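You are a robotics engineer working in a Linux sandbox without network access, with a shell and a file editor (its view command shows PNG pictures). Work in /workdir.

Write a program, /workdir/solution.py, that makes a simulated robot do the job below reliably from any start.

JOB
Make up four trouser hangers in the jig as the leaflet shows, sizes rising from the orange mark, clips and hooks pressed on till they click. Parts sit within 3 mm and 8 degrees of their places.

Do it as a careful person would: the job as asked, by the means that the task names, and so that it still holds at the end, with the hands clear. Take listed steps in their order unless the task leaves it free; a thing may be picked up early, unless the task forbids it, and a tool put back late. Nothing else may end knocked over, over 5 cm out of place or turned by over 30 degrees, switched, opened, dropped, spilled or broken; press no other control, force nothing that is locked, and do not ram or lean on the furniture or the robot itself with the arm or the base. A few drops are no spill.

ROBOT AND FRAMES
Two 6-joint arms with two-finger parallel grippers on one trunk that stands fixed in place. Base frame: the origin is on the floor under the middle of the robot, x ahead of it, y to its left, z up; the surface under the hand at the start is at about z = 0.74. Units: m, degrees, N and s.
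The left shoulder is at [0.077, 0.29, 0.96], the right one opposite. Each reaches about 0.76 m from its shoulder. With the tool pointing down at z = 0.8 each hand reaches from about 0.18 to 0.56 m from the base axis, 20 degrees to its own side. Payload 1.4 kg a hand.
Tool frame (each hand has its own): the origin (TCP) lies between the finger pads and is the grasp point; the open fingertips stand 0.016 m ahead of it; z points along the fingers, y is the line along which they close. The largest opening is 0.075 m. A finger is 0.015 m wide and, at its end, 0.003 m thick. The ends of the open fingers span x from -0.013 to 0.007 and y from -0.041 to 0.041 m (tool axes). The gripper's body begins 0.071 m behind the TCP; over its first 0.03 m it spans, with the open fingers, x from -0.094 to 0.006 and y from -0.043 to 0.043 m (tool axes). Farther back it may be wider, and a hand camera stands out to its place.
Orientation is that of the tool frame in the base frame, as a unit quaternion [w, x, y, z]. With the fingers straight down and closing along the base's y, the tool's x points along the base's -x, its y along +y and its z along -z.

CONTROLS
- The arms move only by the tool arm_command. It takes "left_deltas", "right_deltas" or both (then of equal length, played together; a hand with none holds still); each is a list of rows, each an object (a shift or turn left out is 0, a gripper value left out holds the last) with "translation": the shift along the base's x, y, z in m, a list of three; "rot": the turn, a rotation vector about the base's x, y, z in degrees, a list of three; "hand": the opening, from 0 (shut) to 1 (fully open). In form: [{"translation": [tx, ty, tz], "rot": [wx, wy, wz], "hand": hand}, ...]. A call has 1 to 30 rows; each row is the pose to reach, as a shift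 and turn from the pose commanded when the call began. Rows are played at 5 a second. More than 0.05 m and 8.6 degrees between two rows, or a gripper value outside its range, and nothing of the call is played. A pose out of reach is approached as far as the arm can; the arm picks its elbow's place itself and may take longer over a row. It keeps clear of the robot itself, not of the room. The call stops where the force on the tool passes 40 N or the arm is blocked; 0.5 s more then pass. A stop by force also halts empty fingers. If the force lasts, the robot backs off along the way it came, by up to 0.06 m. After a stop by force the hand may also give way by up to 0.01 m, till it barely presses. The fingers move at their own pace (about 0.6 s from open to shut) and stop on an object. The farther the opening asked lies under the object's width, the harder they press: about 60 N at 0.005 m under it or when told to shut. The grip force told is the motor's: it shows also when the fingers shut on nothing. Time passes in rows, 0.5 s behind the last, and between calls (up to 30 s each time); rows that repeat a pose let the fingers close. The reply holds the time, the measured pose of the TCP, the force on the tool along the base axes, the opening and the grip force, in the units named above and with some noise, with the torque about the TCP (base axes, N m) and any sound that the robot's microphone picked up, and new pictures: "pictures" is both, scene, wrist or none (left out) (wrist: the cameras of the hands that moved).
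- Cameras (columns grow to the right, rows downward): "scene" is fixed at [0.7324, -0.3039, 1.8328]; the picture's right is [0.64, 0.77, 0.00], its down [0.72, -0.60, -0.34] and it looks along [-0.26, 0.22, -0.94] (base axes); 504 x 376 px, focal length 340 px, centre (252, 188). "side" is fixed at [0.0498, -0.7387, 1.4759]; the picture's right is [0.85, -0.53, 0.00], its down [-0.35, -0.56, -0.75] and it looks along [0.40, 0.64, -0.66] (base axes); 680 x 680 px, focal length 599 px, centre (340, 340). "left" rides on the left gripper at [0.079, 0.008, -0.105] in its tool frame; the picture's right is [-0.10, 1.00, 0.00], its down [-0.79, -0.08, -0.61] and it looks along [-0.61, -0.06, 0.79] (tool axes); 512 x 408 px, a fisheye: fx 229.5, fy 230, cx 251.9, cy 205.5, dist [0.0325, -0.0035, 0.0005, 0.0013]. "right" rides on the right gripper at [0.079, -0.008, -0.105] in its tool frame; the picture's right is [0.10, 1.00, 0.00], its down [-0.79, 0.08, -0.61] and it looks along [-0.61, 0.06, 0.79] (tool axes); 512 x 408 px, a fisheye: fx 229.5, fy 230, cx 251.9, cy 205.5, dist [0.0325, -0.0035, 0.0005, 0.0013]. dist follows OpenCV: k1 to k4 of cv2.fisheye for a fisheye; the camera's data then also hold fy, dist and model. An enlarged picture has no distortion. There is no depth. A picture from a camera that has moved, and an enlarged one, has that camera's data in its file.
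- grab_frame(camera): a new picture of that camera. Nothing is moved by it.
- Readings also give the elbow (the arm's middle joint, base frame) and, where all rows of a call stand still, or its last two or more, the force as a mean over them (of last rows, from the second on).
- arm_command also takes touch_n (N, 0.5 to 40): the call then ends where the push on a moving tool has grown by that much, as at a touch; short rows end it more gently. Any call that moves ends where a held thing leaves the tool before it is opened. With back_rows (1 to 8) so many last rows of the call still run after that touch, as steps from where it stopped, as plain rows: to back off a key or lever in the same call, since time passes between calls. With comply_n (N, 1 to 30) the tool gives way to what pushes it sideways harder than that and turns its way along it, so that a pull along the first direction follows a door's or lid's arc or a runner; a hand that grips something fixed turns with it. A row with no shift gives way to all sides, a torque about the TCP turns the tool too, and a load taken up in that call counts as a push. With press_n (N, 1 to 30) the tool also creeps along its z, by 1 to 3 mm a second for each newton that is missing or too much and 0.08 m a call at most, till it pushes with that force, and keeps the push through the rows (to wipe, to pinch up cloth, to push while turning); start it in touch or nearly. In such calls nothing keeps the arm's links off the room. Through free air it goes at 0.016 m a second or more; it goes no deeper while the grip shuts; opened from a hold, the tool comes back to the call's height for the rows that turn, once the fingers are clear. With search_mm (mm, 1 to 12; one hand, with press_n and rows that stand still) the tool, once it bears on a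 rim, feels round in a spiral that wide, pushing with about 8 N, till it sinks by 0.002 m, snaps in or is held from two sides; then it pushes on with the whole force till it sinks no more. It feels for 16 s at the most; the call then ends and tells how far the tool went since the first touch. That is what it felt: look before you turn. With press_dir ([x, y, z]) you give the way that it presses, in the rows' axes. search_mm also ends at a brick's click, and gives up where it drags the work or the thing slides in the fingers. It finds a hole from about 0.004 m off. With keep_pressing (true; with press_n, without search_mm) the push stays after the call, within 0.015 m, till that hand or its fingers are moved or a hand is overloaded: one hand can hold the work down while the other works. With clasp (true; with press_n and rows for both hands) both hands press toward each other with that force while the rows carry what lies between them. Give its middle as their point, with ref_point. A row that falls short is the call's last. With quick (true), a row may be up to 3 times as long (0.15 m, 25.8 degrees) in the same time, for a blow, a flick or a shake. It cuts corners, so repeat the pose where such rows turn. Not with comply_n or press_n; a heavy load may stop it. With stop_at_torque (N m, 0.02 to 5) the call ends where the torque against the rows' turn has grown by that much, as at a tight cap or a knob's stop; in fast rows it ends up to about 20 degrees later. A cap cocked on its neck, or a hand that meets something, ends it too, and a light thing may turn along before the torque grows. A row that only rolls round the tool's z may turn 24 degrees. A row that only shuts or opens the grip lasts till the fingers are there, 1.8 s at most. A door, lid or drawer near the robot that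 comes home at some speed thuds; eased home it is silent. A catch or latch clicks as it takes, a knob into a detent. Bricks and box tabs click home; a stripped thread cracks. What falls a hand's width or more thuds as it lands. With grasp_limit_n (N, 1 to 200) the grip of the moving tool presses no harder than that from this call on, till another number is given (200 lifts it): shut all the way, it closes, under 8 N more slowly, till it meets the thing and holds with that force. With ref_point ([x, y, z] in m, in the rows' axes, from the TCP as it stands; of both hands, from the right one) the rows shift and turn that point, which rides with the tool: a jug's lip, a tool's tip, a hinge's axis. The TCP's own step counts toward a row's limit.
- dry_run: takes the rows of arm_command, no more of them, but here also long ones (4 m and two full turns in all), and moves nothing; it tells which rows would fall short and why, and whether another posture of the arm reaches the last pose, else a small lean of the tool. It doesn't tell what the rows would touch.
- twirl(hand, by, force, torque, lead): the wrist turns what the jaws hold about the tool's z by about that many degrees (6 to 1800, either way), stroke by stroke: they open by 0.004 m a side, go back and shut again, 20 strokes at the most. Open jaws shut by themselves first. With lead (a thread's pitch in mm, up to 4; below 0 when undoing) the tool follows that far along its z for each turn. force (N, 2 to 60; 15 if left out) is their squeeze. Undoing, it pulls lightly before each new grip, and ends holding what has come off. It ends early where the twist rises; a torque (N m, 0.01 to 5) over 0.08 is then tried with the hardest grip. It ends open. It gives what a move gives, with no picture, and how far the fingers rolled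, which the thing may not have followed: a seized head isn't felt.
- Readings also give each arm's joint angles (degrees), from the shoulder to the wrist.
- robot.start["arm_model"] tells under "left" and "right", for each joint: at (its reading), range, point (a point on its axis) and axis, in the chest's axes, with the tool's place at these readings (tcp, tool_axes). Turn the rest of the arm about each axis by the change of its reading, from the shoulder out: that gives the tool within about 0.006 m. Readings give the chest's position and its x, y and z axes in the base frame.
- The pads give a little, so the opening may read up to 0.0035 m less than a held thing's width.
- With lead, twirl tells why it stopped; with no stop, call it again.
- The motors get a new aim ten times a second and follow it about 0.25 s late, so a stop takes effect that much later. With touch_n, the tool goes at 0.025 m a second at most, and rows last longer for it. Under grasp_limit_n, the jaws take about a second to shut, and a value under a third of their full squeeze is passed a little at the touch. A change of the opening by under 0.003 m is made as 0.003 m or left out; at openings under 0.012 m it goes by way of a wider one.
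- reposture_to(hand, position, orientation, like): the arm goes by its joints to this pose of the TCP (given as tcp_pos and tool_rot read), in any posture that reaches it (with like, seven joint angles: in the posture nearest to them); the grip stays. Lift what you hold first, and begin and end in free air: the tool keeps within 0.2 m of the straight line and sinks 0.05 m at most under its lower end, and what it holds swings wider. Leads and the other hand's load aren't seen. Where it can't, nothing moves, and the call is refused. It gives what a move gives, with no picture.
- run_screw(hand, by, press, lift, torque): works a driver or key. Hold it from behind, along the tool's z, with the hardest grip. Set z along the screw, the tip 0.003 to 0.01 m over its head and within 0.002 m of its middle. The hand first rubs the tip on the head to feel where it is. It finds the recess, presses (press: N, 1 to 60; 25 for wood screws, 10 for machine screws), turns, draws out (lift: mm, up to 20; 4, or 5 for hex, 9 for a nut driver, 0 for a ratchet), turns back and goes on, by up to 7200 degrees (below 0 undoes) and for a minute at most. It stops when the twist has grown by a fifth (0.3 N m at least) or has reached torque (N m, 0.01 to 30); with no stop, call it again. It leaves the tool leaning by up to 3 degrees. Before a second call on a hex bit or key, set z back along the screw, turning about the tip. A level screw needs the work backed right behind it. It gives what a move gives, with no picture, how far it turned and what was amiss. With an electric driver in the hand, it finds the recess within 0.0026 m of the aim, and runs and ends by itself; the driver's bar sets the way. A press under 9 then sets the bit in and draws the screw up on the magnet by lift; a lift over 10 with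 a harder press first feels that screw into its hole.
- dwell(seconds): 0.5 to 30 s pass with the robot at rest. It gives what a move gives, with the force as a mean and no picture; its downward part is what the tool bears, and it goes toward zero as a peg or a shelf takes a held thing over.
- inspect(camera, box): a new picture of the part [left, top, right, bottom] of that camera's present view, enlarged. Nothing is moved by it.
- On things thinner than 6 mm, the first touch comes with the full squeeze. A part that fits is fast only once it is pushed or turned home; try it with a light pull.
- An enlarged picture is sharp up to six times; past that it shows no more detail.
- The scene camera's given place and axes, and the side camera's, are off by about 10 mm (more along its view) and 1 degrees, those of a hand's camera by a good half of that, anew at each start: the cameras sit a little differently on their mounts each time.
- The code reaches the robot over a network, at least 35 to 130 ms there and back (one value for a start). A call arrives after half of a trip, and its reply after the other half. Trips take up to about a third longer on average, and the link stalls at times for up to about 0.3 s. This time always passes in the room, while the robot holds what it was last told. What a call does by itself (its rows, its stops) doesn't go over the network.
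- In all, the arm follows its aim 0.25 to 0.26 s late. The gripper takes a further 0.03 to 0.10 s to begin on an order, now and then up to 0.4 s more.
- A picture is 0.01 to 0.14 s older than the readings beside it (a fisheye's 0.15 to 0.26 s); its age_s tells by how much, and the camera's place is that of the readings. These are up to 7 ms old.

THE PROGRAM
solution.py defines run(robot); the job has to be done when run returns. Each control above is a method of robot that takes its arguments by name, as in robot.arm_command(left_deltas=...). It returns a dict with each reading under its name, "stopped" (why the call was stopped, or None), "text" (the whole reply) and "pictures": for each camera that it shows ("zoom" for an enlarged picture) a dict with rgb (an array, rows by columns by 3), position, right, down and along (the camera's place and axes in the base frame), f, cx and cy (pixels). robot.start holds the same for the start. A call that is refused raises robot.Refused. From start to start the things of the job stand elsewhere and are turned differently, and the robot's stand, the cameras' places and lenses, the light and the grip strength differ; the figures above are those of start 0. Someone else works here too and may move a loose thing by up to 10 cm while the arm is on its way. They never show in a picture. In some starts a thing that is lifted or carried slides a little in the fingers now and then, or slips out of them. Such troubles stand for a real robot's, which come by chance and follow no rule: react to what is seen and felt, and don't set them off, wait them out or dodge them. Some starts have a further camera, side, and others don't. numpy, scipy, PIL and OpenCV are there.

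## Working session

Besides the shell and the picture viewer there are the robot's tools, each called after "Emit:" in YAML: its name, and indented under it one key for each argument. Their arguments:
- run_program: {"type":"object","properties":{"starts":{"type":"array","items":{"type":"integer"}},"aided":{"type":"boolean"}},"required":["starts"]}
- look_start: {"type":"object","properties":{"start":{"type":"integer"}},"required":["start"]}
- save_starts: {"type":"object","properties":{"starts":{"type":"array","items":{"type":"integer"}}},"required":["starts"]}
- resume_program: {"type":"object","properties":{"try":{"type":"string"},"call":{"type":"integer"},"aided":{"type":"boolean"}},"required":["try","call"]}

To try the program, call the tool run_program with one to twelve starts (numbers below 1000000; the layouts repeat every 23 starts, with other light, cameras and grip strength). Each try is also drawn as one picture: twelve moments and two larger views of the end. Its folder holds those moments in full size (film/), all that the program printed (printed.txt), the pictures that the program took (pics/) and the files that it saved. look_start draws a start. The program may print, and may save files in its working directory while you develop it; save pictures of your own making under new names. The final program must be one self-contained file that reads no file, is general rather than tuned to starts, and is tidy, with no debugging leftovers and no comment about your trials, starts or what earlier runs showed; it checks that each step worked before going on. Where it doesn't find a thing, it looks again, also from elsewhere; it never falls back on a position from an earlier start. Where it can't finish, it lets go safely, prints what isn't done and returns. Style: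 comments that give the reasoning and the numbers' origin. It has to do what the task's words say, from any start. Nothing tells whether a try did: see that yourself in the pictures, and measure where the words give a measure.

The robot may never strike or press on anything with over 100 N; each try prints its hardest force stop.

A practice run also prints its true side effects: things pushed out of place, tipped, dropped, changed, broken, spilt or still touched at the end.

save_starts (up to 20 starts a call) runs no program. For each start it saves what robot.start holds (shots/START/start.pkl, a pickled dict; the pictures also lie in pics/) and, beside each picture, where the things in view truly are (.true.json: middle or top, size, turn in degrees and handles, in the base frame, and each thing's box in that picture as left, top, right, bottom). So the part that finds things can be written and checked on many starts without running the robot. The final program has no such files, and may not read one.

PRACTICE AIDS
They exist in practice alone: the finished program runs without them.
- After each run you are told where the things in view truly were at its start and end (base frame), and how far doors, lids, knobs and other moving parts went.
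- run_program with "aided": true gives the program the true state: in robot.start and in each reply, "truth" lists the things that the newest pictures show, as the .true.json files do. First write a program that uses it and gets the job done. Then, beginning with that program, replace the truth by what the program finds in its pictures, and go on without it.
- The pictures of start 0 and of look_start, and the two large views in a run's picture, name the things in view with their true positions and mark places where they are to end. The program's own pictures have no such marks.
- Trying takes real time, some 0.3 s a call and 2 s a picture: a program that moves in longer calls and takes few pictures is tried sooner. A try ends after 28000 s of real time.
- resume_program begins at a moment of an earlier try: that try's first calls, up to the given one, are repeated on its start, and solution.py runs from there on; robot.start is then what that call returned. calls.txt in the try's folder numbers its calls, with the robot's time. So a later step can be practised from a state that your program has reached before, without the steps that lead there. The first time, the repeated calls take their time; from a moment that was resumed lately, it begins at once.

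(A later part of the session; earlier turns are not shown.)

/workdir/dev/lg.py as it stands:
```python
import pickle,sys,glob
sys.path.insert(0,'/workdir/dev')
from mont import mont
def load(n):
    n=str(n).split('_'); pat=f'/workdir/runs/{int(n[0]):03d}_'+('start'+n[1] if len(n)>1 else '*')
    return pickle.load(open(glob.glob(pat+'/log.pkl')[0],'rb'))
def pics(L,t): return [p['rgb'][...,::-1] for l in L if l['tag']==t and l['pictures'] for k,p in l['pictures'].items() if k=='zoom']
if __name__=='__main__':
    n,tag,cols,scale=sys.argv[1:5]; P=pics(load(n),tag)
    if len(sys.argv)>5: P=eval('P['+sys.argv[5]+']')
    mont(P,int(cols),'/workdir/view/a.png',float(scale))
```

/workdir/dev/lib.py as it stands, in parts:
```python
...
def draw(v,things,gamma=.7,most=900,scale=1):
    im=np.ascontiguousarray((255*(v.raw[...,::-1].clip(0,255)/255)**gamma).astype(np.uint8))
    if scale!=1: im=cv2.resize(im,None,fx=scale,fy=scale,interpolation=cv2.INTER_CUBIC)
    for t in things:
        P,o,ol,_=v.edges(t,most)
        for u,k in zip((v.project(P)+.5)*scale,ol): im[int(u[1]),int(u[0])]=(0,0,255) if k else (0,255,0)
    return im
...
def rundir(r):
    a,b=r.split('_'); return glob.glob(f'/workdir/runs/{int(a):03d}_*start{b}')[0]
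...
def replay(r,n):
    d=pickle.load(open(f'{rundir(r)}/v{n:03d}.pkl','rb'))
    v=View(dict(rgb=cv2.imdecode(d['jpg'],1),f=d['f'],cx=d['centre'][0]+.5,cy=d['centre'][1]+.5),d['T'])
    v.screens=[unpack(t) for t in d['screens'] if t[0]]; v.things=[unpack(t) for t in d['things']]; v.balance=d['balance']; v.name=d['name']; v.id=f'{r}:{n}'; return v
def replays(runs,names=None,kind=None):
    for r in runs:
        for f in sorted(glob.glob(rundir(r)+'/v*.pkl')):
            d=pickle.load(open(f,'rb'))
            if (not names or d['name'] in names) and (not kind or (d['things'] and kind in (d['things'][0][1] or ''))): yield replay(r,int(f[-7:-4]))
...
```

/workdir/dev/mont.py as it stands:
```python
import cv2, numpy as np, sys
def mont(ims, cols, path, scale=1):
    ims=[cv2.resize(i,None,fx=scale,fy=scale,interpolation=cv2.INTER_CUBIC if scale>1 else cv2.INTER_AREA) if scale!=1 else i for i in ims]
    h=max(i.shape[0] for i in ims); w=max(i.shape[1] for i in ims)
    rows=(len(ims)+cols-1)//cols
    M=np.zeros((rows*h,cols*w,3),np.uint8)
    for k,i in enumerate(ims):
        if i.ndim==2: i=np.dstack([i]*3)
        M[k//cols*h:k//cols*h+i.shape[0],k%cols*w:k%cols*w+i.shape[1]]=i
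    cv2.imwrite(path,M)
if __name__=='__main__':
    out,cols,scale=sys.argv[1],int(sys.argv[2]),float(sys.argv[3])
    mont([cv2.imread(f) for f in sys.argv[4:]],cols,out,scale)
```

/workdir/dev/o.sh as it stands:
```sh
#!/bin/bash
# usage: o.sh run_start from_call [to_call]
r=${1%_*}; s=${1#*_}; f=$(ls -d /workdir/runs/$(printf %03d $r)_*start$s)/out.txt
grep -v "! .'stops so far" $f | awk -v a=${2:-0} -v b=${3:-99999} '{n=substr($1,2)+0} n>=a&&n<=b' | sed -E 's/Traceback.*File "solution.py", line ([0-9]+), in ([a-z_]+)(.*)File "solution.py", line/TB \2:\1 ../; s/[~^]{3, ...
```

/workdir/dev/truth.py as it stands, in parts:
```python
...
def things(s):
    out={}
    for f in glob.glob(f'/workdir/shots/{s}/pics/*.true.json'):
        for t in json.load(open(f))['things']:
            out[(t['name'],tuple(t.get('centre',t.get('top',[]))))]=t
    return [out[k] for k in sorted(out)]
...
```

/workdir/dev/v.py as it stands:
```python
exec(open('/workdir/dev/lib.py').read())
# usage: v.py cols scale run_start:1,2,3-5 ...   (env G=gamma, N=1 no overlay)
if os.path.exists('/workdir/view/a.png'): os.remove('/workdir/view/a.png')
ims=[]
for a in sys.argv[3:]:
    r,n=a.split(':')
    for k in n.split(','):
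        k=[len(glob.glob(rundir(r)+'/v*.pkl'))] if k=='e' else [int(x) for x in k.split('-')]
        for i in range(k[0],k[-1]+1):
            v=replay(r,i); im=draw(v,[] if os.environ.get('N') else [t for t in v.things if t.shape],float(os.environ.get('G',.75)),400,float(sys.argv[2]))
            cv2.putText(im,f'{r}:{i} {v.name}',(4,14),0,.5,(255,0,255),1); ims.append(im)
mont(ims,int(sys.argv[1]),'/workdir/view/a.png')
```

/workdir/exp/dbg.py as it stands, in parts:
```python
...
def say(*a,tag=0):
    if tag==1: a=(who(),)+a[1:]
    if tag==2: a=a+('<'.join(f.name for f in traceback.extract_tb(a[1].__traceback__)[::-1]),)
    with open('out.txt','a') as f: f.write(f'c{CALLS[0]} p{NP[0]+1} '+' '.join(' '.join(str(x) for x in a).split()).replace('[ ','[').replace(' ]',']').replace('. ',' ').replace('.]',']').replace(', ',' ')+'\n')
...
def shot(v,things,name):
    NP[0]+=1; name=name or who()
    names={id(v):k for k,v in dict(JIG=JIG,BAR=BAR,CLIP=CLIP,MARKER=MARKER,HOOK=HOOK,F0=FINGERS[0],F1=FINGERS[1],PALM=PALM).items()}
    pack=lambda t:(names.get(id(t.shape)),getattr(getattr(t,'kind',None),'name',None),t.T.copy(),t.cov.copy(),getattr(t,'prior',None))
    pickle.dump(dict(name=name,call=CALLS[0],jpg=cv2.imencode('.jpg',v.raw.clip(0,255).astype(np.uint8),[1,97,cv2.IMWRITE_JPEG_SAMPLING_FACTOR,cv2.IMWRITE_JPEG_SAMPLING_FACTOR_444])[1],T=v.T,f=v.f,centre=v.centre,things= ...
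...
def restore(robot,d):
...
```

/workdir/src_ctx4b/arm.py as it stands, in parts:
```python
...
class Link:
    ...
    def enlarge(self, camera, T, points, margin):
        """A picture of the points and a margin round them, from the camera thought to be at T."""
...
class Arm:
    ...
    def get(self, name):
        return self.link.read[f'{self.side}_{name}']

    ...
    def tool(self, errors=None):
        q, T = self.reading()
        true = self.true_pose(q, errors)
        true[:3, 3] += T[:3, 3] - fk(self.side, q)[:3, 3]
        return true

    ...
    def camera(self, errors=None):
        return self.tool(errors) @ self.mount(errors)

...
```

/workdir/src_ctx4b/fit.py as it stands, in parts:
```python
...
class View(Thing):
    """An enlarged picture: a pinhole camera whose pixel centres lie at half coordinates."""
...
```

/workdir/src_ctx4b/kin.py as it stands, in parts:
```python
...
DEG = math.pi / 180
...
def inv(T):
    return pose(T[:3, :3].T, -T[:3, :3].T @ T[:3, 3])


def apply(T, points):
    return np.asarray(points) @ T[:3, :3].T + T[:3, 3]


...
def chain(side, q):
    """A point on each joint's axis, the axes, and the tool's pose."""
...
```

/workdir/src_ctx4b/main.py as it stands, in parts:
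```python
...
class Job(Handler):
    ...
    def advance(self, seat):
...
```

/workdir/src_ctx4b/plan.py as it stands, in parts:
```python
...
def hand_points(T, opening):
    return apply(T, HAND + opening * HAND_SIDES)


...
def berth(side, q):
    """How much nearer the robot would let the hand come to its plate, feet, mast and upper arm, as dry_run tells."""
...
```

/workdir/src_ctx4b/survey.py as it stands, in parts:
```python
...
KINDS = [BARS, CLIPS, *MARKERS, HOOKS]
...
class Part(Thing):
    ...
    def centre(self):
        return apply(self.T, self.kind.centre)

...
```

View /workdir/view/a.png

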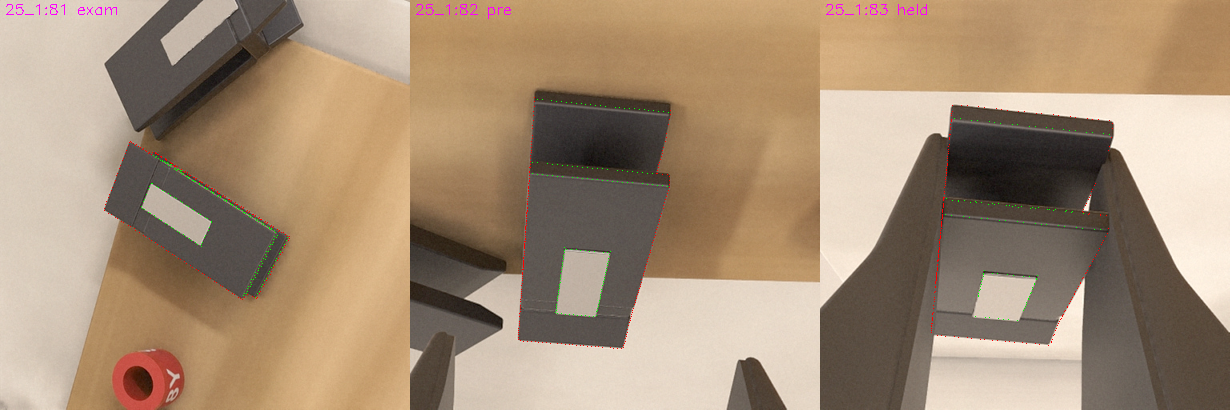

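```bash
cd /workdir && cat dev/lib.py | head -60; cat dev/truth.py | head -30; ls runs/025_start1 | grep -v '^[vd][0-9]' 
```

```text
import sys,time,pickle,glob
sys.path.insert(0,'/workdir/dev')
from lg import *
from truth import things
import os
for _f in 'kin fit parts arm survey plan route cell job main'.split():
    if os.path.exists(f'/workdir/src/{_f}.py'): exec(compile(open(f'/workdir/src/{_f}.py').read(),_f+'.py','exec'))
np.set_printoptions(precision=2,suppress=True,linewidth=170)
U=np.array([1000,1000,1000,57.3,57.3,57.3])
def draw(v,things,gamma=.7,most=900,scale=1):
    im=np.ascontiguousarray((255*(v.raw[...,::-1].clip(0,255)/255)**gamma).astype(np.uint8))
    if scale!=1: im=cv2.resize(im,None,fx=scale,fy=scale,interpolation=cv2.INTER_CUBIC)
    for t in things:
        P,o,ol,_=v.edges(t,most)
        for u,k in zip((v.project(P)+.5)*scale,ol): im[int(u[1]),int(u[0])]=(0,0,255) if k else (0,255,0)
    return im
SH=dict(JIG=JIG,BAR=BAR,CLIP=CLIP,MARKER=MARKER,HOOK=HOOK,F0=FINGERS[0],F1=FINGERS[1],PALM=PALM)
def rundir(r):
    a,b=r.split('_'); return glob.glob(f'/workdir/runs/{int(a):03d}_*start{b}')[0]
def unpack(t):
    K={k.name:k for k in KINDS}; o=Part(K[t[1]],t[2],t[3]) if t[1] else Thing(SH.get(t[0]),t[2],t[3]); o.prior0=t[4]; return o
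def replay(r,n):
    d=pickle.load(open(f'{rundir(r)}/v{n:03d}.pkl','rb'))
    v=View(dict(rgb=cv2.imdecode(d['jpg'],1),f=d['f'],cx=d['centre'][0]+.5,cy=d['centre'][1]+.5),d['T'])
    v.screens=[unpack(t) for t in d['screens'] if t[0]]; v.things=[unpack(t) for t in d['things']]; v.balance=d['balance']; v.name=d['name']; v.id=f'{r}:{n}'; return v
def replays(runs,names=None,kind=None):
    for r in runs:
        for f in sorted(glob.glob(rundir(r)+'/v*.pkl')):
            d=pickle.load(open(f,'rb'))
            if (not names or d['name'] in names) and (not kind or (d['things'] and kind in (d['things'][0][1] or ''))): yield replay(r,int(f[-7:-4]))
from mont import mont
import json,glob,numpy as np
def things(s):
    out={}
    for f in glob.glob(f'/workdir/shots/{s}/pics/*.true.json'):
        for t in json.load(open(f))['things']:
            out[(t['name'],tuple(t.get('centre',t.get('top',[]))))]=t
    return [out[k] for k in sorted(out)]
if __name__=='__main__':
    names=set()
    for s in list(range(26))+[46]:
        T=things(s)
        for t in T: names.add((t['name'],tuple(t['size']),tuple(t.keys())))
        def f(t): c=t['centre']; return '(%d,%d,%d y%d t%d)'%(c[0]*1000,c[1]*1000,c[2]*1000,t['yaw'],t['tilt'])
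        print(s,'B',' '.join(f(t) for t in T if 'bar' in t['name']))
        print('  H',' '.join(f(t) for t in T if 'hook' in t['name']))
        print('  M',' '.join(t['name'][0]+f(t) for t in T if 'marker' in t['name']))
    print(names)
calls.txt
film
film.png
keep.pkl
out.txt
pics
printed.txt
solution.py
```

```bash
cd /workdir && cat > dev/q1.py <<'E'
from lib import *
d=pickle.load(open(rundir('25_1')+'/d0333.pkl','rb'))
K={k.name:k for k in KINDS}
P=[Part(K[n],v['T']) for n,v in d['parts']]
for p,(n,v) in zip(P,d['parts']):
    c=apply(inv(d['jig']),p.centre())*1000
    if c[1]<-330: print(n,c,p.T[2,:3],round(v['score'],2))
ims=[]
for k in (81,82):
    v=replay('25_1',k); ims.append(draw(v,[p for p in v.screens if getattr(p,'kind',None)]+v.things))
cv2.imwrite('/workdir/view/a.png',np.hstack([cv2.resize(i,(512,512)) for i in ims]))
E
cd dev && python3 q1.py
```

```text
clip [ 133.64 -419.88    8.34] [-1.    0.01  0.  ] 0.67
clip [ 116.97 -373.25    9.11] [-1.   -0.    0.03] 0.64
```

View /workdir/view/a.png

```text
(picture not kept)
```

```bash
cd /workdir && cat > dev/q1.py <<'E'
from lib import *
import glob
ims=[]
for v in replays(['25_1'],['survey']):
    im=draw(v,v.things[:-1]); ims.append(im)
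cv2.imwrite('/workdir/view/a.png',ims[0])
E
cd dev && python3 q1.py; grep -i -A6 'side eff' ../runs/025_start1/printed.txt | cut -c1-400; sed -n 336,342p ../runs/025_start1/calls.txt | cut -c1-200
```

```text
336 565.6 s arm_command
337 565.7 s inspect
338 567.9 s arm_command
339 568.7 s arm_command
340 569.7 s arm_command
341 571.5 s arm_command
342 571.6 s inspect
```

View /workdir/view/a.png

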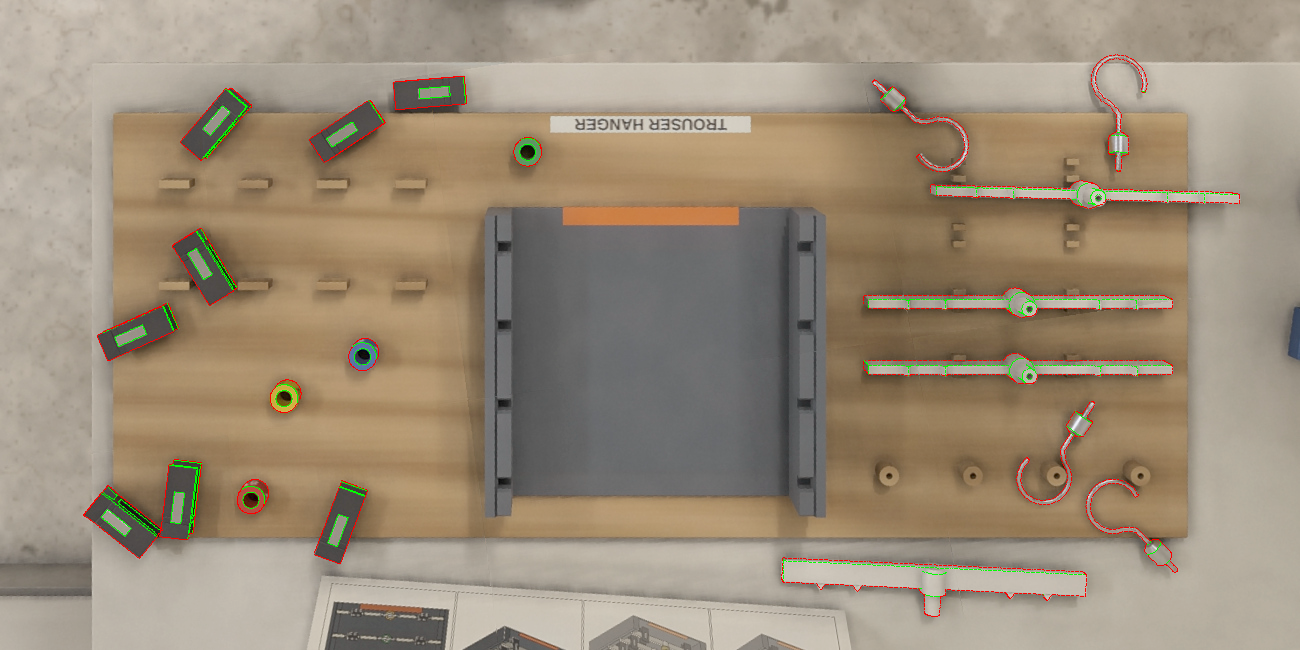

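```bash
cd /workdir && cat dev/res.sh build.sh && cat > exp/e1.py <<'E'
def main(robot):
    job=restore(robot,STATE)
    at=apply(job.jig,(.125,-.40,.01))
    def peek():
        p=job.link.enlarge('right',job.arms[1].camera(),at,.06); shot(View(p,job.arms[1].camera()),[],'peek')
    for n in ('line','settle','grip'):
        def wrap(f):
            def g(s,*a,**k):
                r=f(s,*a,**k); say(f.__name__,apply(inv(job.jig),s.tool()[:3,3])*1000,s.get('finger_gap')); peek(); return r
            return g
        setattr(Arm,n,wrap(getattr(Arm,n)))
    job.advance(job.seats[STATE['seat']])
E
dev/res.sh runs/025_start1/d0333.pkl exp/e1.py
```

```text
#!/bin/bash
# usage: res.sh dumpfile [exp/x.py | upto]  -> solution.py that goes on from that state
cd /workdir; if [[ "$2" == *.py ]]; then ./build.sh $2; else ./build.sh; echo "main=lambda r:resumed(r,${2:-20})" >> solution.py; fi
echo "import base64; STATE=pickle.loads(base64.b64decode('$(base64 -w0 $1)'))" >> solution.py
#!/bin/bash
cd /workdir; F=$(ls src/{kin,fit,parts,arm,survey,plan,route,cell,job,main}.py 2>/dev/null >/dev/null; for n in kin fit parts arm survey plan route cell job main; do [ -f src/$n.py ] && echo src/$n.py; done)
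if [ "$1" = final ]; then cat $F | grep -v '#D$' > solution.py; else cat $F exp/dbg.py $1 > solution.py; fi
python3 -c "import ast;ast.parse(open('solution.py').read())"
```

Emit:
resume_program:
  try: "025_start1"
  call: 333

```text
start 1: the program ran to its end; ended at 572 s after 13 calls; force stops 1, the hardest at 40 N; side effects: th clip31 is still touched; picture: runs/026_start1/film.png
truly, at the start (base frame, m): hanger bar middle [0.404, 0.458, 0.768], turned -91.0 degrees; yellow size marker middle [0.564, -0.175, 0.757], turned -172.0 degrees; hanger bar middle [0.72, 0.34, 0.75], turned -92.0 degrees; green size marker middle [0.37, 0.017, 0.757], turned 178.0 degrees; hanger bar middle [0.489, 0.405, 0.768], turned -90.0 degrees; blue size marker middle [0.531, -0.113, 0.757], turned -173.0 degrees; hanger bar middle [0.541, 0.405, 0.768], turned -90.0 degrees; red size marker middle [0.644, -0.201, 0.757], turned 48.0 degrees; trouser clip middle [0.461, -0.239, 0.758], turned -59.0 degrees; trouser clip middle [0.664, -0.131, 0.757], turned 70.0 degrees; swivel hook middle [0.339, 0.488, 0.752], turned -95.0 degrees; trouser clip middle [0.354, -0.126, 0.758], turned 33.0 degrees; trouser clip middle [0.664, -0.304, 0.757], turned -39.0 degrees; swivel hook middle [0.671, 0.501, 0.751], turned -46.0 degrees; trouser clip middle [0.324, -0.061, 0.749], turned -175.0 degrees; trouser clip middle [0.348, -0.23, 0.757], turned -131.0 degrees
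truly, at the end (base frame, m): hanger bar middle [0.5, 0.116, 0.808], turned -90.0 degrees; yellow size marker middle [0.564, -0.175, 0.757], turned -172.0 degrees; hanger bar middle [0.62, 0.116, 0.808], turned -90.0 degrees; green size marker middle [0.37, 0.017, 0.757], turned 178.0 degrees; hanger bar middle [0.56, 0.116, 0.808], turned -90.0 degrees; blue size marker middle [0.531, -0.113, 0.757], turned -173.0 degrees; hanger bar middle [0.44, 0.115, 0.808], turned -90.0 degrees; red size marker middle [0.644, -0.201, 0.757], turned 48.0 degrees; trouser clip middle [0.56, 0.191, 0.795], turned -90.0 degrees; trouser clip middle [0.664, -0.131, 0.757], turned 70.0 degrees; swivel hook middle [0.339, 0.488, 0.752], turned -95.0 degrees; trouser clip middle [0.62, 0.191, 0.795], turned -90.0 degrees; trouser clip middle [0.664, -0.305, 0.757], turned -39.0 degrees; swivel hook middle [0.431, -0.074, 0.755], turned 170.0 degrees; trouser clip middle [0.324, -0.061, 0.749], turned -175.0 degrees; trouser clip middle [0.5, 0.191, 0.795], turned -90.0 degrees
```

```bash
cd /workdir && cat runs/026_start1/out.txt | cut -c1-150; python3 dev/v.py 3 0.7 26_1:2-7
```

```text
c2 p1 examine clip [54 54 30 29] [0 -3.2 -0.2] at [117 -376.4 8.9] [-1 0 0]
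c2 p2 route pass 3.4 R hold[0 0 10] w22 y-6 l35 t2
c4 p2 pre clip [79 81] [2.3 -2.5 -2] [-1.8 0.6 -0.2]
c5 p3 line [94.3 -374.8 16.2] 0.0401
c7 p4 settle [96.2 -376.1 16.4] 0.0401
c9 p5 ! ['stopped in (right hand): the force on the tool passed its limit at 40 N
c9 p5 grip [97.6 -378.2 18] 0.0214
c10 p6 closed 0.0214 0.022 [1.6 -2 2 -0.7 -0.3 -0] [1.3 -0.5 -0.4]
c11 p6 line [96.8 -377.9 49.9] 0.022
c13 p7 held clip [66 66] [2 0.1 -2.2] [0.3 0.8 0.1]
c13 p8 END real 514 s cpu 4 s
```

View /workdir/view/a.png

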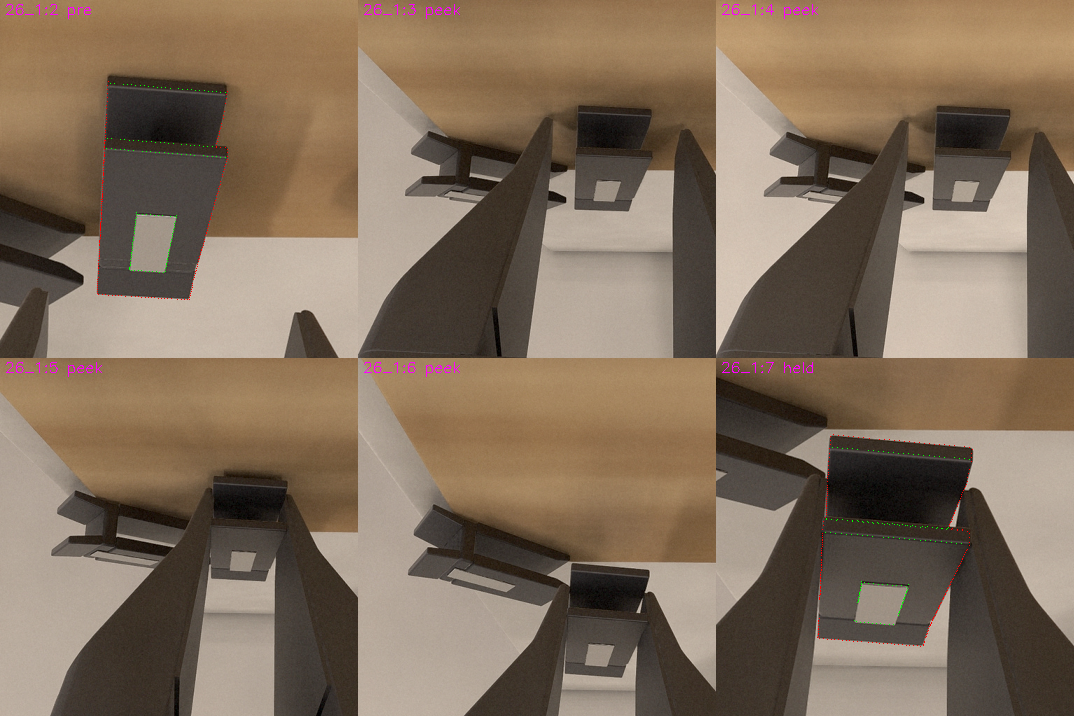

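```bash
cd /workdir && grep -h -A1 'passed its limit' runs/02[2-5]*/out.txt | cut -c1-130 | grep -v '^--' | head -30; echo; W=150 dev/o.sh 25_3 420 445
```

```text
c239 p62 ! ['stopped in row 1 (right hand): the force on the tool passed its limit at 43 N (the readings are from after the stop);
c239 p62 TROUBLE the hand did not get to its grasp close_on<pick<take_up<advance<fill
c527 p110 ! ['stopped in row 1 (right hand): the force on the tool passed its limit at 40 N (the readings are from after the stop)
c527 p110 closed 0.021 0.022 [1.1 1.4 3.7 0.1 -0.1 0.3] [-0.8 0.5 -0.3]
c312 p75 ! ['stopped in row 2 (right hand): the force on the tool passed its limit at 40 N (the readings are from after the stop);
c313 p75 TROUBLE the left clip 2 has not clicked fit<advance<fill

c425 p95 hop [4.3 0 0] [4.6 -0.5 0.1] -7.2 [0.3 0.0 0.4]
c426 p95 down [5.5 -0.5 10.6 -0.2 -0.4 -0.3] [0.2 -0.4 0.6]
c429 p95 after clip [9 10] [0 0 0] [0 0 0]
c429 p96 seated False 0.0 0.0 0
c429 p96 TROUBLE a clip is not in its seat fit
c445 p96 candidate clip 0.43
```

```bash
cd /workdir && W=150 dev/o.sh 25_3 396 425; W=150 dev/o.sh 25_3 234 239; python3 dev/v.py 4 0.7 25_3:92-95
```

```text
c399 p95 hop [-1.9 0 -0] [-3.6 -0.1 0.3] -0.9 [-2.8 1.6 14.9]
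c408 p95 hop [2.7 -0 -0] [2.6 -0.8 0.2] -0.4 [-2.2 1.3 11.6]
c417 p95 hop [-1.3 0 -0] [-1.8 0.3 0.1] -0.7 [-2.6 0.6 16.3]
c425 p95 hop [4.3 0 0] [4.6 -0.5 0.1] -7.2 [0.3 0.0 0.4]
c234 p60 examine clip [62 65 37 39] [-1.7 -4.6 2.1] at [-36.3 -309.5 11.4] [-1 -0 0]
c234 p61 route fit 3.5 R hold[0 0 45] w22 y-72 l-25 t0
c236 p61 pre clip [71 80] [-0.9 3.5 -0.5] [1 1.2 0]
c239 p62 ! ['stopped in row 1 (right hand): the force on the tool passed its limit at 43 N (the readings are from after the stop); the commanded pose 
c239 p62 TROUBLE the hand did not get to its grasp close_on<pick<take_up
```

View /workdir/view/a.png

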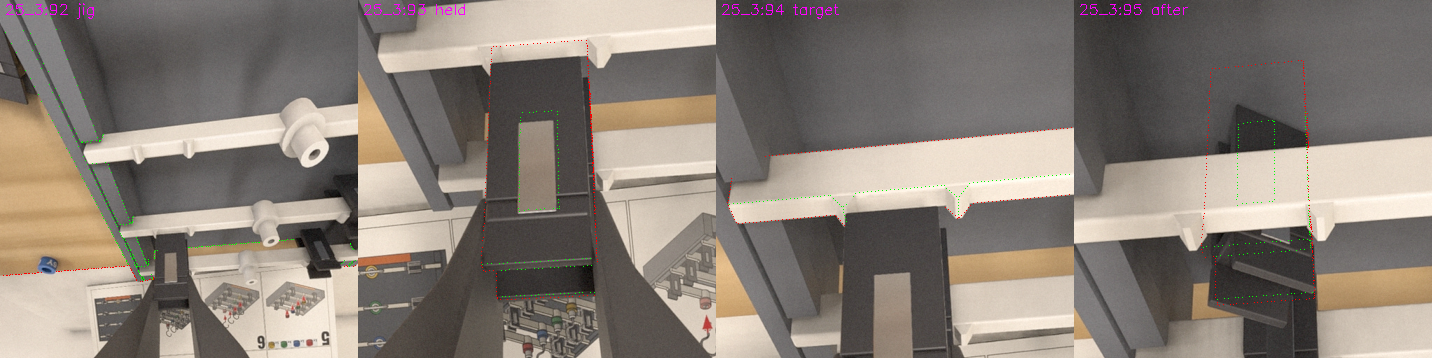

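```bash
cd /workdir && W=150 dev/o.sh 25_3 360 392; python3 dev/v.py 4 0.7 25_3:88-91
```

```text
c360 p87 ! ['heard: snap']
c360 p87 press 24 [-6.8 2.9 -10.3] [3.1 -0.8 12.5]
c362 p87 === right clip 3
c364 p87 examine clip [61 61 38 38] [-1.5 0.3 -0.4] at [-155.3 72.8 8.8] [-1 -0 -0]
c364 p88 route pass 3.8 R hold[0 0 10] w22 y178 l0 t0
c368 p88 pre clip [86 86] [0.6 0.1 -0.3] [-0.1 2 0.1]
c372 p89 closed 0.0213 0.022 [-0.2 -2 0 -0.6 -0.3 -0.2] [0.0 1.1 2.6]
c374 p89 held clip [82 82] [0.1 -0.1 0.6] [0.1 3.5 0]
c374 p90 step pass 2.5 L hold[0 0 45] w22
c377 p90 offer clip [57 57] [-0.2 -2.2 0] [-0.8 0.3 -0.4]
c380 p91 closed 0.0213 0.022 [0.5 -0.3 0.1 0.3 0.2 -0] [-0.4 0.7 -0.5]
c383 p91 held clip [70 69] [-0.3 1.1 0.7] [-0.4 -0.2 0]
c383 p92 step fit 0.0 L hold[0 0 45] w22 y0 l24 t0
c385 p92 jig left 0.74 [-0.8 -1.3 -0.1 0 -0 -0.3] 2
c386 p93 held clip [47 55] [-6.4 1.3 2.3] [0.9 2.2 0.6]
c387 p94 target bar [88 87] [0.1 -0.5 -0.2] [0 -0.7 0.1]
c391 p95 hop [0 0 0] [0.6 0.7 -0.2] -0.6 [-2.2 0.5 15.0]
```

View /workdir/view/a.png

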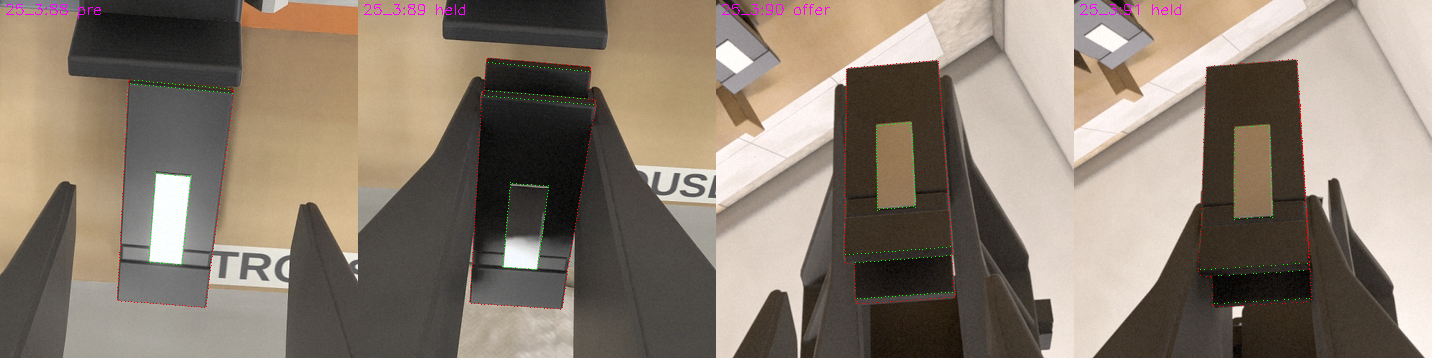

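```bash
cd /workdir
cat > dev/q2.py <<'E'
import re,glob,numpy as np,sys
np.set_printoptions(precision=1,suppress=True,linewidth=170)
R=[]
for f in glob.glob('/workdir/runs/0%s*/out.txt'%sys.argv[1]):
    e=None
    for l in open(f):
        v=[np.array(x.split(),float) for x in re.findall(r'\[([-0-9. ]+)\]',l)]
        if ' examine ' in l: e=(v[1],v[2],l.split()[3])
        elif ' pre ' in l and e is not None: R.append((e[2],np.r_[e[1],e[0],v[1]])); e=None
for k in ('bar','clip','hook','marker'):
    A=np.array([r for n,r in R if n==k or (k=='marker' and n in 'yellow green blue red')])
    for lo,hi in((-500,-280),(-280,-100),(-100,200),(200,330),(330,500)):
        B=A[(A[:,1]>lo)&(A[:,1]<=hi)]
        if len(B)>2: print(k,lo,len(B),'exam med',np.median(B[:,3:6],0),'p80',np.percentile(abs(B[:,3:6]),80,0),'pre med',np.median(B[:,6:],0),'p80',np.percentile(abs(B[:,6:]),80,0),'max',abs(B[:,6:]).max(0))
E
python3 dev/q2.py '2[2-5]'; W=150 dev/o.sh 25_5 296 330
```

```text
bar 200 48 exam med [-1.6  1.1  1. ] p80 [7.2 2.5 2.4] pre med [ 1.4 -0.6 -0.3] p80 [7.7 1.8 2.5] max [10.2  3.4  3.4]
bar 330 3 exam med [-0.8  3.7  0.6] p80 [2.3 3.9 1. ] pre med [ 0.8 -0.6  0.3] p80 [1.2 1.3 1. ] max [1.4 1.8 1.4]
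clip -500 26 exam med [-0.9 -1.3  1.1] p80 [2.1 3.4 2.1] pre med [ 0.6 -0.4 -0.5] p80 [1.9 2.1 1.4] max [2.8 3.5 2.1]
clip -280 21 exam med [-0.6 -0.1  0.2] p80 [2.2 1.8 1.1] pre med [ 0.2 -0.3 -0.8] p80 [1.1 1.8 1.5] max [8.6 4.7 2.9]
clip -100 34 exam med [-0.2 -0.2  0.5] p80 [1.7 1.3 1.7] pre med [ 0.2  0.  -0.5] p80 [1.3 1.1 1.4] max [3.7 2.4 2.2]
hook -100 8 exam med [-0.5 -0.1 -0.2] p80 [1.1 2.6 0.7] pre med [ 0.  -0.1  0. ] p80 [1.8 1.  0.5] max [2.  2.3 1.4]
hook 200 8 exam med [ 0.4  0.1 -0.4] p80 [1.6 1.6 0.6] pre med [0.6 0.5 0.9] p80 [1.3 2.4 1.2] max [2.  3.3 1.5]
hook 330 5 exam med [ 0.5 -0.5 -0.2] p80 [2.3 2.4 1. ] pre med [0.3 0.6 1. ] p80 [0.6 2.  1.5] max [1.5 2.7 1.9]
marker -500 6 exam med [ 0.2 -1.6  1.9] p80 [1.2 2.5 2. ] pre med [-0.6  0.1 -0.2] p80 [0.7 1.3 0.8] max [1.3 1.6 1.2]
marker -280 10 exam med [ 0.4 -1.6  1.2] p80 [0.9 2.6 1.8] pre med [-0.3  0.3 -0.4] p80 [1.5 1.6 0.8] max [1.9 1.7 1.6]
c299 p74 hop [0 0 0] [0.4 -0.2 -0.1] -8.1 [-0.6 -0.9 1.0]
c300 p74 down [0.4 0.3 11.6 0.2 -0.2 -0.1] [-0.1 0.0 0.6]
c303 p74 after clip [84 83] [-0.6 0.5 1.9] [0.2 0.2 -0.4]
c303 p75 seated True 2.1 0.5 0
c307 p75 poke 5.0 R hold[0 0 45] w22 y0 l25 t0 [0.0 0.0 0.6]
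c308 p75 press 4 [-0.1 -1.6 -1.6] [-1.6 -1.5 0.9]
c309 p75 press 8 [-1.1 -2.2 -2.3] [0.0 -0.7 1.5]
c310 p75 press 12 [-1.5 -2.6 -2.8] [1.0 0.0 7.5]
c311 p75 press 16 [-1.6 -4.6 -3.5] [0.6 0.6 7.3]
c312 p75 ! ['stopped in row 2 (right hand): the force on the tool passed its limit at 40 N (the readings are from after the stop); the commanded pose 
c313 p75 TROUBLE the left clip 2 has not clicked fit
c317 p75 examine clip [68 67 43 43] [-0.2 0.1 1.2] at [56.1 -188.3 10.2] [-1 -0 0]
c317 p76 route lay 9.4 R hold[0 0 45] w22 y-31 l14 t0
c319 p76 pre clip [83 84] [0.3 -0.6 -1.1] [-0.9 0.4 0]
c322 p77 closed 0.0215 0.022 [-1.3 -0.7 -0.2 -0.1 0 0.2] [-1.4 -0.7 3.2]
c324 p77 held clip [71 71] [1.9 -1 -0.3] [-0.6 -0.1 0]
c324 p78 step lay 13.9 R hold[0 0 45] w22 y0 l16 t0
```

```bash
cd /workdir && grep -h "robot's body" runs/025_start{5,7,8,20}/out.txt | cut -c1-200 | awk 'NR%9==1' | head -8; for s in 5 7 8 20; do echo == $s; grep -n -m1 -B3 -A2 "robot's body" runs/025_start$s/out.txt | cut -c1-150; done; sed -n 95,153p src/kin.py
```

```text
c348 p84 ! ["right hand out of reach approached as far as the arm can: row 1 (row 1: the arm would meet the robot's body; short by 0.004 m and 1.0 degrees)"]
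c357 p84 ! ["right hand out of reach approached as far as the arm can: row 1 (row 1: the arm would meet the robot's body; short by 0.008 m and 2.0 degrees)"]
c367 p84 ! ["right hand out of reach approached as far as the arm can: row 1 (row 1: the arm would meet the robot's body; short by 0.004 m and 0.0 degrees)"]
c376 p84 ! ["right hand out of reach approached as far as the arm can: row 1 (row 1: the arm would meet the robot's body; short by 0.004 m and 0.0 degrees)"]
c385 p84 ! ["right hand out of reach approached as far as the arm can: row 1 (row 1: the arm would meet the robot's body; short by 0.005 m and 0.0 degrees)"]
c394 p84 ! ["right hand out of reach approached as far as the arm can: row 1 (row 1: the arm would meet the robot's body; short by 0.004 m and 0.0 degrees)"]
c427 p94 ! ["right hand out of reach approached as far as the arm can: row 1 (row 1: the arm would meet the robot's body; short by 0.007 m and 3.0 degrees)"]
c436 p94 ! ["right hand out of reach approached as far as the arm can: row 1 (row 1: the arm would meet the robot's body; short by 0.007 m and 2.0 degrees)"]
== 5
176-c342 p81 jig right 0.65 [-0.2 0.7 0.2 0.1 -0.1 0.3] 1
177-c343 p82 held clip [66 70] [0.2 -0 0] [-0.1 0.1 -0.1]
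178-c344 p83 target bar [72 73] [0.1 0.6 -0.2] [0 -0.9 -0.1]
179:c348 p84 ! ["right hand out of reach approached as far as the arm can: row 1 (row 1: the arm would meet the robot's body; short by 0.004 m and 1.0
180-c349 p84 ! ["right hand out of reach approached as far as the arm can: row 1 (row 1: the arm would meet the robot's body; short by 0.008 m and 2.0
181-c350 p84 ! ["right hand out of reach approached as far as the arm can: row 1 (row 1: the arm would meet the robot's body; short by 0.007 m and 2.0
== 7
267-c462 p112 examine clip [52 57 33 33] [-0.2 0.6 0.5] at [-184.5 33.7 9.2] [-1 -0 0]
268-c464 p113 examine clip [58 57 34 34] [1.5 -0.1 -0] at [-183 33.6 9.2] [-1 -0 0]
269-c464 p114 route pass 14.2 R hold[0 0 28] w56 y103 l52 t5
270:c466 p114 ! ["right hand out of reach approached as far as the arm can: row 25 (row 25: the arm would meet the robot's body; short by 0.006 m and 
271-c467 p114 pre clip [76 76] [-1.8 -0.3 -1.6] [-0.7 -1.4 0.6]
272-c468 p115 ! ["right hand out of reach approached as far as the arm can: row 2 (row 2: the arm would meet the robot's body; short by 0.008 m and 0.
== 8
438-c848 p180 closed 0.0 0.015 [-1 0.3 -1 0.1 0.1 -0.5] [-0.7 -2.2 0.2]
439-c848 p180 TROUBLE the fingers did not close on the part as planned close_on<hand_over<advance<fill
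440-c849 p180 held hook [24 28] [0 0 0] [0 0 0]
441:c851 p181 ! ["right hand out of reach approached as far as the arm can: row 3 (row 3: the arm would meet the robot's body; short by 0.008 m and 0.
442-c851 p181 step pass 7.5 R hold[0 0 26] w15
443-c855 p181 offer hook [11 15] [0 0 0] [-0 -0 -0]
== 20
399-c737 p166 nopath left [-67.3 71.3 90.8 -74.7 -18.4 99.8] [20 15 85 75 0 0] [array([16.4 14.7 35.5]) array([172.3 504.4 80.5])]
400-c737 p166 TROUBLE there is no free path travel<stand_by<travel<hand_over<advance<fill
401-c738 p166 held hook [74 74] [0 0.1 -0] [0.1 0.6 -0.1]
402:c740 p167 ! ["left hand out of reach approached as far as the arm can: row 2 (row 2: the arm would meet the robot's body; short by 0.01 m and 0.0 
403-c740 p167 step pass 5.8 L hold[0 0 26] w15
404-c740 p167 nopath left [-67.5 70.7 92.4 -75.7 -18.5 99.8] [20 15 85 75 0 0] [array([13.7 17.2 32.2]) array([172.3 504.4 80.5])]
# ---------------------------------------------------------------- the arms' geometry
# The links' lengths and the joints' ranges (less two degrees) are those of robot.start['arm_model'].
BASE = {'left': np.array([0.06, 0.3, 0.96]), 'right': np.array([0.06, -0.3, 0.96])}
LOW = np.array([-140, -88, 17, -88, -88, -118]) * DEG
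HIGH = np.array([140, 118, 175, 88, 88, 118]) * DEG


def joints_of(side, angles):
    """The six true joints among the seven that are read, counted alike for both arms."""
    s = -1 if side == 'left' else 1
    return np.array([s * angles[0], angles[1], angles[3], angles[4], s * (angles[5] - 90), s * angles[6]]) * DEG


def chain(side, q):
    """A point on each joint's axis, the axes, and the tool's pose."""
    R1 = rz(q[0])
    p2 = BASE[side] + R1 @ [0.02, 0, 0]
    p3 = p2 + R1 @ ry(q[1]) @ [0, 0, 0.264]
    p4 = p3 + R1 @ ry(q[1] + q[2]) @ [-0.06, 0, 0.245]
    R4 = R1 @ ry(q[1] + q[2] + q[3])
    p5 = p4 + R4 @ [0, 0, 0.074]
    R = R4 @ rx(q[4]) @ rz(q[5])
    return (np.array([BASE[side], p2, p3, p4, p5, p5]),
            np.array([R1[:, 2], R1[:, 1], R1[:, 1], R1[:, 1], R4[:, 0], R[:, 2]]),
            pose(R, p5 + R @ [0.044, 0, 0.1663]))


def fk(side, q):
    return chain(side, q)[2]


def ik(side, T):
    """The joint angles for one tool pose or an array of them; NaN where out of reach."""
    R = T[..., :3, :3]
    w = T[..., :3, 3] - R @ [0.044, 0, 0.1663] - BASE[side]
    head = np.arctan2(w[..., 1], w[..., 0])
    c, s = np.cos(head)[..., None], np.sin(head)[..., None]
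    ahead, aside = c * R[..., 0, :] + s * R[..., 1, :], c * R[..., 1, :] - s * R[..., 0, :]
    pitch = np.arctan2(ahead[..., 2], R[..., 2, 2]) % (2 * math.pi)
    r = np.hypot(w[..., 0], w[..., 1]) - 0.02 - 0.074 * np.sin(pitch)
    z = w[..., 2] - 0.074 * np.cos(pitch)
    upper, fore = 0.264, math.hypot(0.06, 0.245)
    bend = (r * r + z * z - upper ** 2 - fore ** 2) / (2 * upper * fore)
    bend = np.arccos(np.where(np.abs(bend) <= 1, bend, np.nan))
    shoulder = np.arctan2(r, z) - np.arctan2(fore * np.sin(bend), upper + fore * np.cos(bend))
    elbow = bend + math.atan2(0.06, 0.245)
    return np.stack([head, shoulder, elbow, pitch - shoulder - elbow, np.arcsin(np.clip(-aside[..., 2], -1, 1)),
                     np.arctan2(aside[..., 0], aside[..., 1])], -1)


def jacobian(side, q, point):
    points, axes, _ = chain(side, q)
    return np.cross(axes, point - points).T


def leeway(q):
    """How far postures are from the nearest joint limit, in degrees. A nearly straight elbow counts a quarter."""
    return np.nan_to_num(np.minimum((q - LOW) * [1, 1, 0.25, 1, 1, 1], HIGH - q).min(-1) / DEG, nan=-90)
```

```bash
cd /workdir && cat > dev/q3.py <<'E'
from lib import *
np.set_printoptions(precision=0)
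for r,c,side in (('25_5',394,'right'),('25_7',468,'right'),('25_8',850,'right'),('25_20',739,'left')):
    f=next(f for f in sorted(glob.glob(rundir(r)+'/d*.pkl')) if int(f[-8:-4])>=c)
    d=pickle.load(open(f,'rb')); q=d['q'][side=='right']; J,_,T=chain(side,q); P=hand_points(T,.035)
    print(r,f[-8:-4],q/DEG,'tcp',T[:3,3]*1000,'berth',round(berth(side,q)*1000),'minx',P[P[:,0].argmin()]*1000,'joints',J[2:5].ravel()*1000)
E
cd dev; python3 q3.py; cd ..; W=150 dev/o.sh 25_5 330 342; ls dev | tr '\n' ' '
```

```text
25_5 0400 [ 63.  18. 129.  -9.  52.  39.] tcp [340.  -2. 866.] berth 12 minx [173.  -2. 968.] joints [ 107. -207. 1210.  189.  -45. 1036.  211.   -1.  981.]
25_7 0472 [ 39.   8. 151.  -6. -47. -48.] tcp [206. -54. 811.] berth 10 minx [172. -42. 925.] joints [ 103. -265. 1222.  214. -174. 1014.  240. -153.  948.]
25_8 0851 [ 69.  68.  88. -61.  11. -87.] tcp [365. 275. 834.] berth 33 minx [199. 151. 855.] joints [ 156.  -53. 1058.  212.   91.  858.  239.  159.  851.]
25_20 0740 [-68.  71.  92. -76. -18. 100.] tcp [ 382. -232.  848.] berth 34 minx [ 200. -133.  828.] joints [ 163.   51. 1047.  212.  -68.  830.  241. -136.  834.]
c331 p78 examine clip [53 51 35 27] [0.1 -0.4 -0.5] at [-40.3 180.8 8.5] [-1 0 0.1]
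c331 p79 route fit 4.1 R hold[0 0 45] w22 y-179 l-25 t0
c335 p79 pre clip [65 73] [0.4 1 1.2] [1 -1.3 0]
c338 p80 closed 0.0215 0.022 [0.6 0.8 0.6 -0 -0.3 0.1] [-0.5 0.5 0.5]
c340 p80 held clip [76 76] [1.5 -0.7 0] [0.7 -0.6 -2.2]
c340 p81 step fit 1.1 R hold[0 0 45] w22 y0 l62 t-2
c342 p81 jig right 0.65 [-0.2 0.7 0.2 0.1 -0.1 0.3] 1
P.pkl b2.py b3.py bundle.py c1.py c2.py ed.py fing.py found0.pkl found1.pkl found10.pkl found11.pkl found12.pkl found13.pkl found14.pkl found15.pkl found16.pkl found17.pkl found18.pkl found19.pkl found2.pkl found20.pkl found21.pkl found22.pkl found3.pkl found4.pkl found5.pkl found6.pkl found7.pkl found8.pkl found9.pkl frames.pkl g1.py g2.py lg.py lib.py m1.py m2.py m3.py mont.py names.py o.sh p1.py p2.py p3.py p4.py p5.py pre.py pshapes.py q1.py q2.py q3.py res.sh s1.py s2.py s3.py s4.py s5.py st.py survey.pkl t1.py t2.py t3.py top.py truth.py v.py 28:Tools: dev/o.sh RUN_START from to (log), python
```

```bash
cd /workdir && ls runs/025_start5/film | head -30 | tr '\n' ' '; python3 - <<'E'
import cv2,glob
f=sorted(glob.glob('/workdir/runs/025_start5/film/*'))
for k in f[-3:]: print(k,cv2.imread(k).shape)
E
grep -l dry_run exp/*.py
```

```text
00_0s.png 01_35s.png 02_69s.png 03_102s.png 04_134s.png 05_176s.png 06_236s.png 07_298s.png 08_375s.png 09_477s.png 10_631s.png 11_763s.png /workdir/runs/025_start5/film/09_477s.png (400, 640, 3)
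/workdir/runs/025_start5/film/10_631s.png (400, 640, 3)
/workdir/runs/025_start5/film/11_763s.png (400, 640, 3)
exp/dbg.py
exp/e4.py
exp/e7.py
exp/f2.py
exp/g1.py
```

```bash
cd /workdir && cat exp/g1.py | head -40; cp runs/025_start5/film/10_631s.png view/a.png
```

```text
def main(robot):
    c=Handler(robot); dice=np.random.default_rng(int(abs(robot.start['left_tcp_pos'][0])*1e5))
    for a in c.arms: a.follow([parked(a.side,80)])
    for a in c.arms:
        a.follow([parked(a.side,0)+np.array([0,15,0,-15,0,0])*DEG],opening=.035); n=0; s=1 if a.side=='left' else -1
        while n<150:
            R=rz(dice.uniform(-180,180)*DEG)@ry(-dice.uniform(-35,70)*DEG)@rx(dice.normal()*6*DEG)@DOWN
            y,z=s*dice.uniform(-.15,.55),dice.choice([.76,.76,.8,.86,.95])
            Ts=np.array([pose(R,(x,y,z)) for x in [.36]+list(np.arange(.32,.09,-.008))])
            ok=leeway(ik(a.side,Ts))>1
            if not ok[:8].all(): continue
            Ts=Ts[:np.argmin(ok) if not ok.all() else 30]; n+=1
            try: t=a.send(Ts,a.reading()[1],control='dry_run')['text']
            except robot.Refused as e: t='REF '+str(e)
            KEEP.append((a.side,Ts,t))
        a.follow([parked(a.side,80)])
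```

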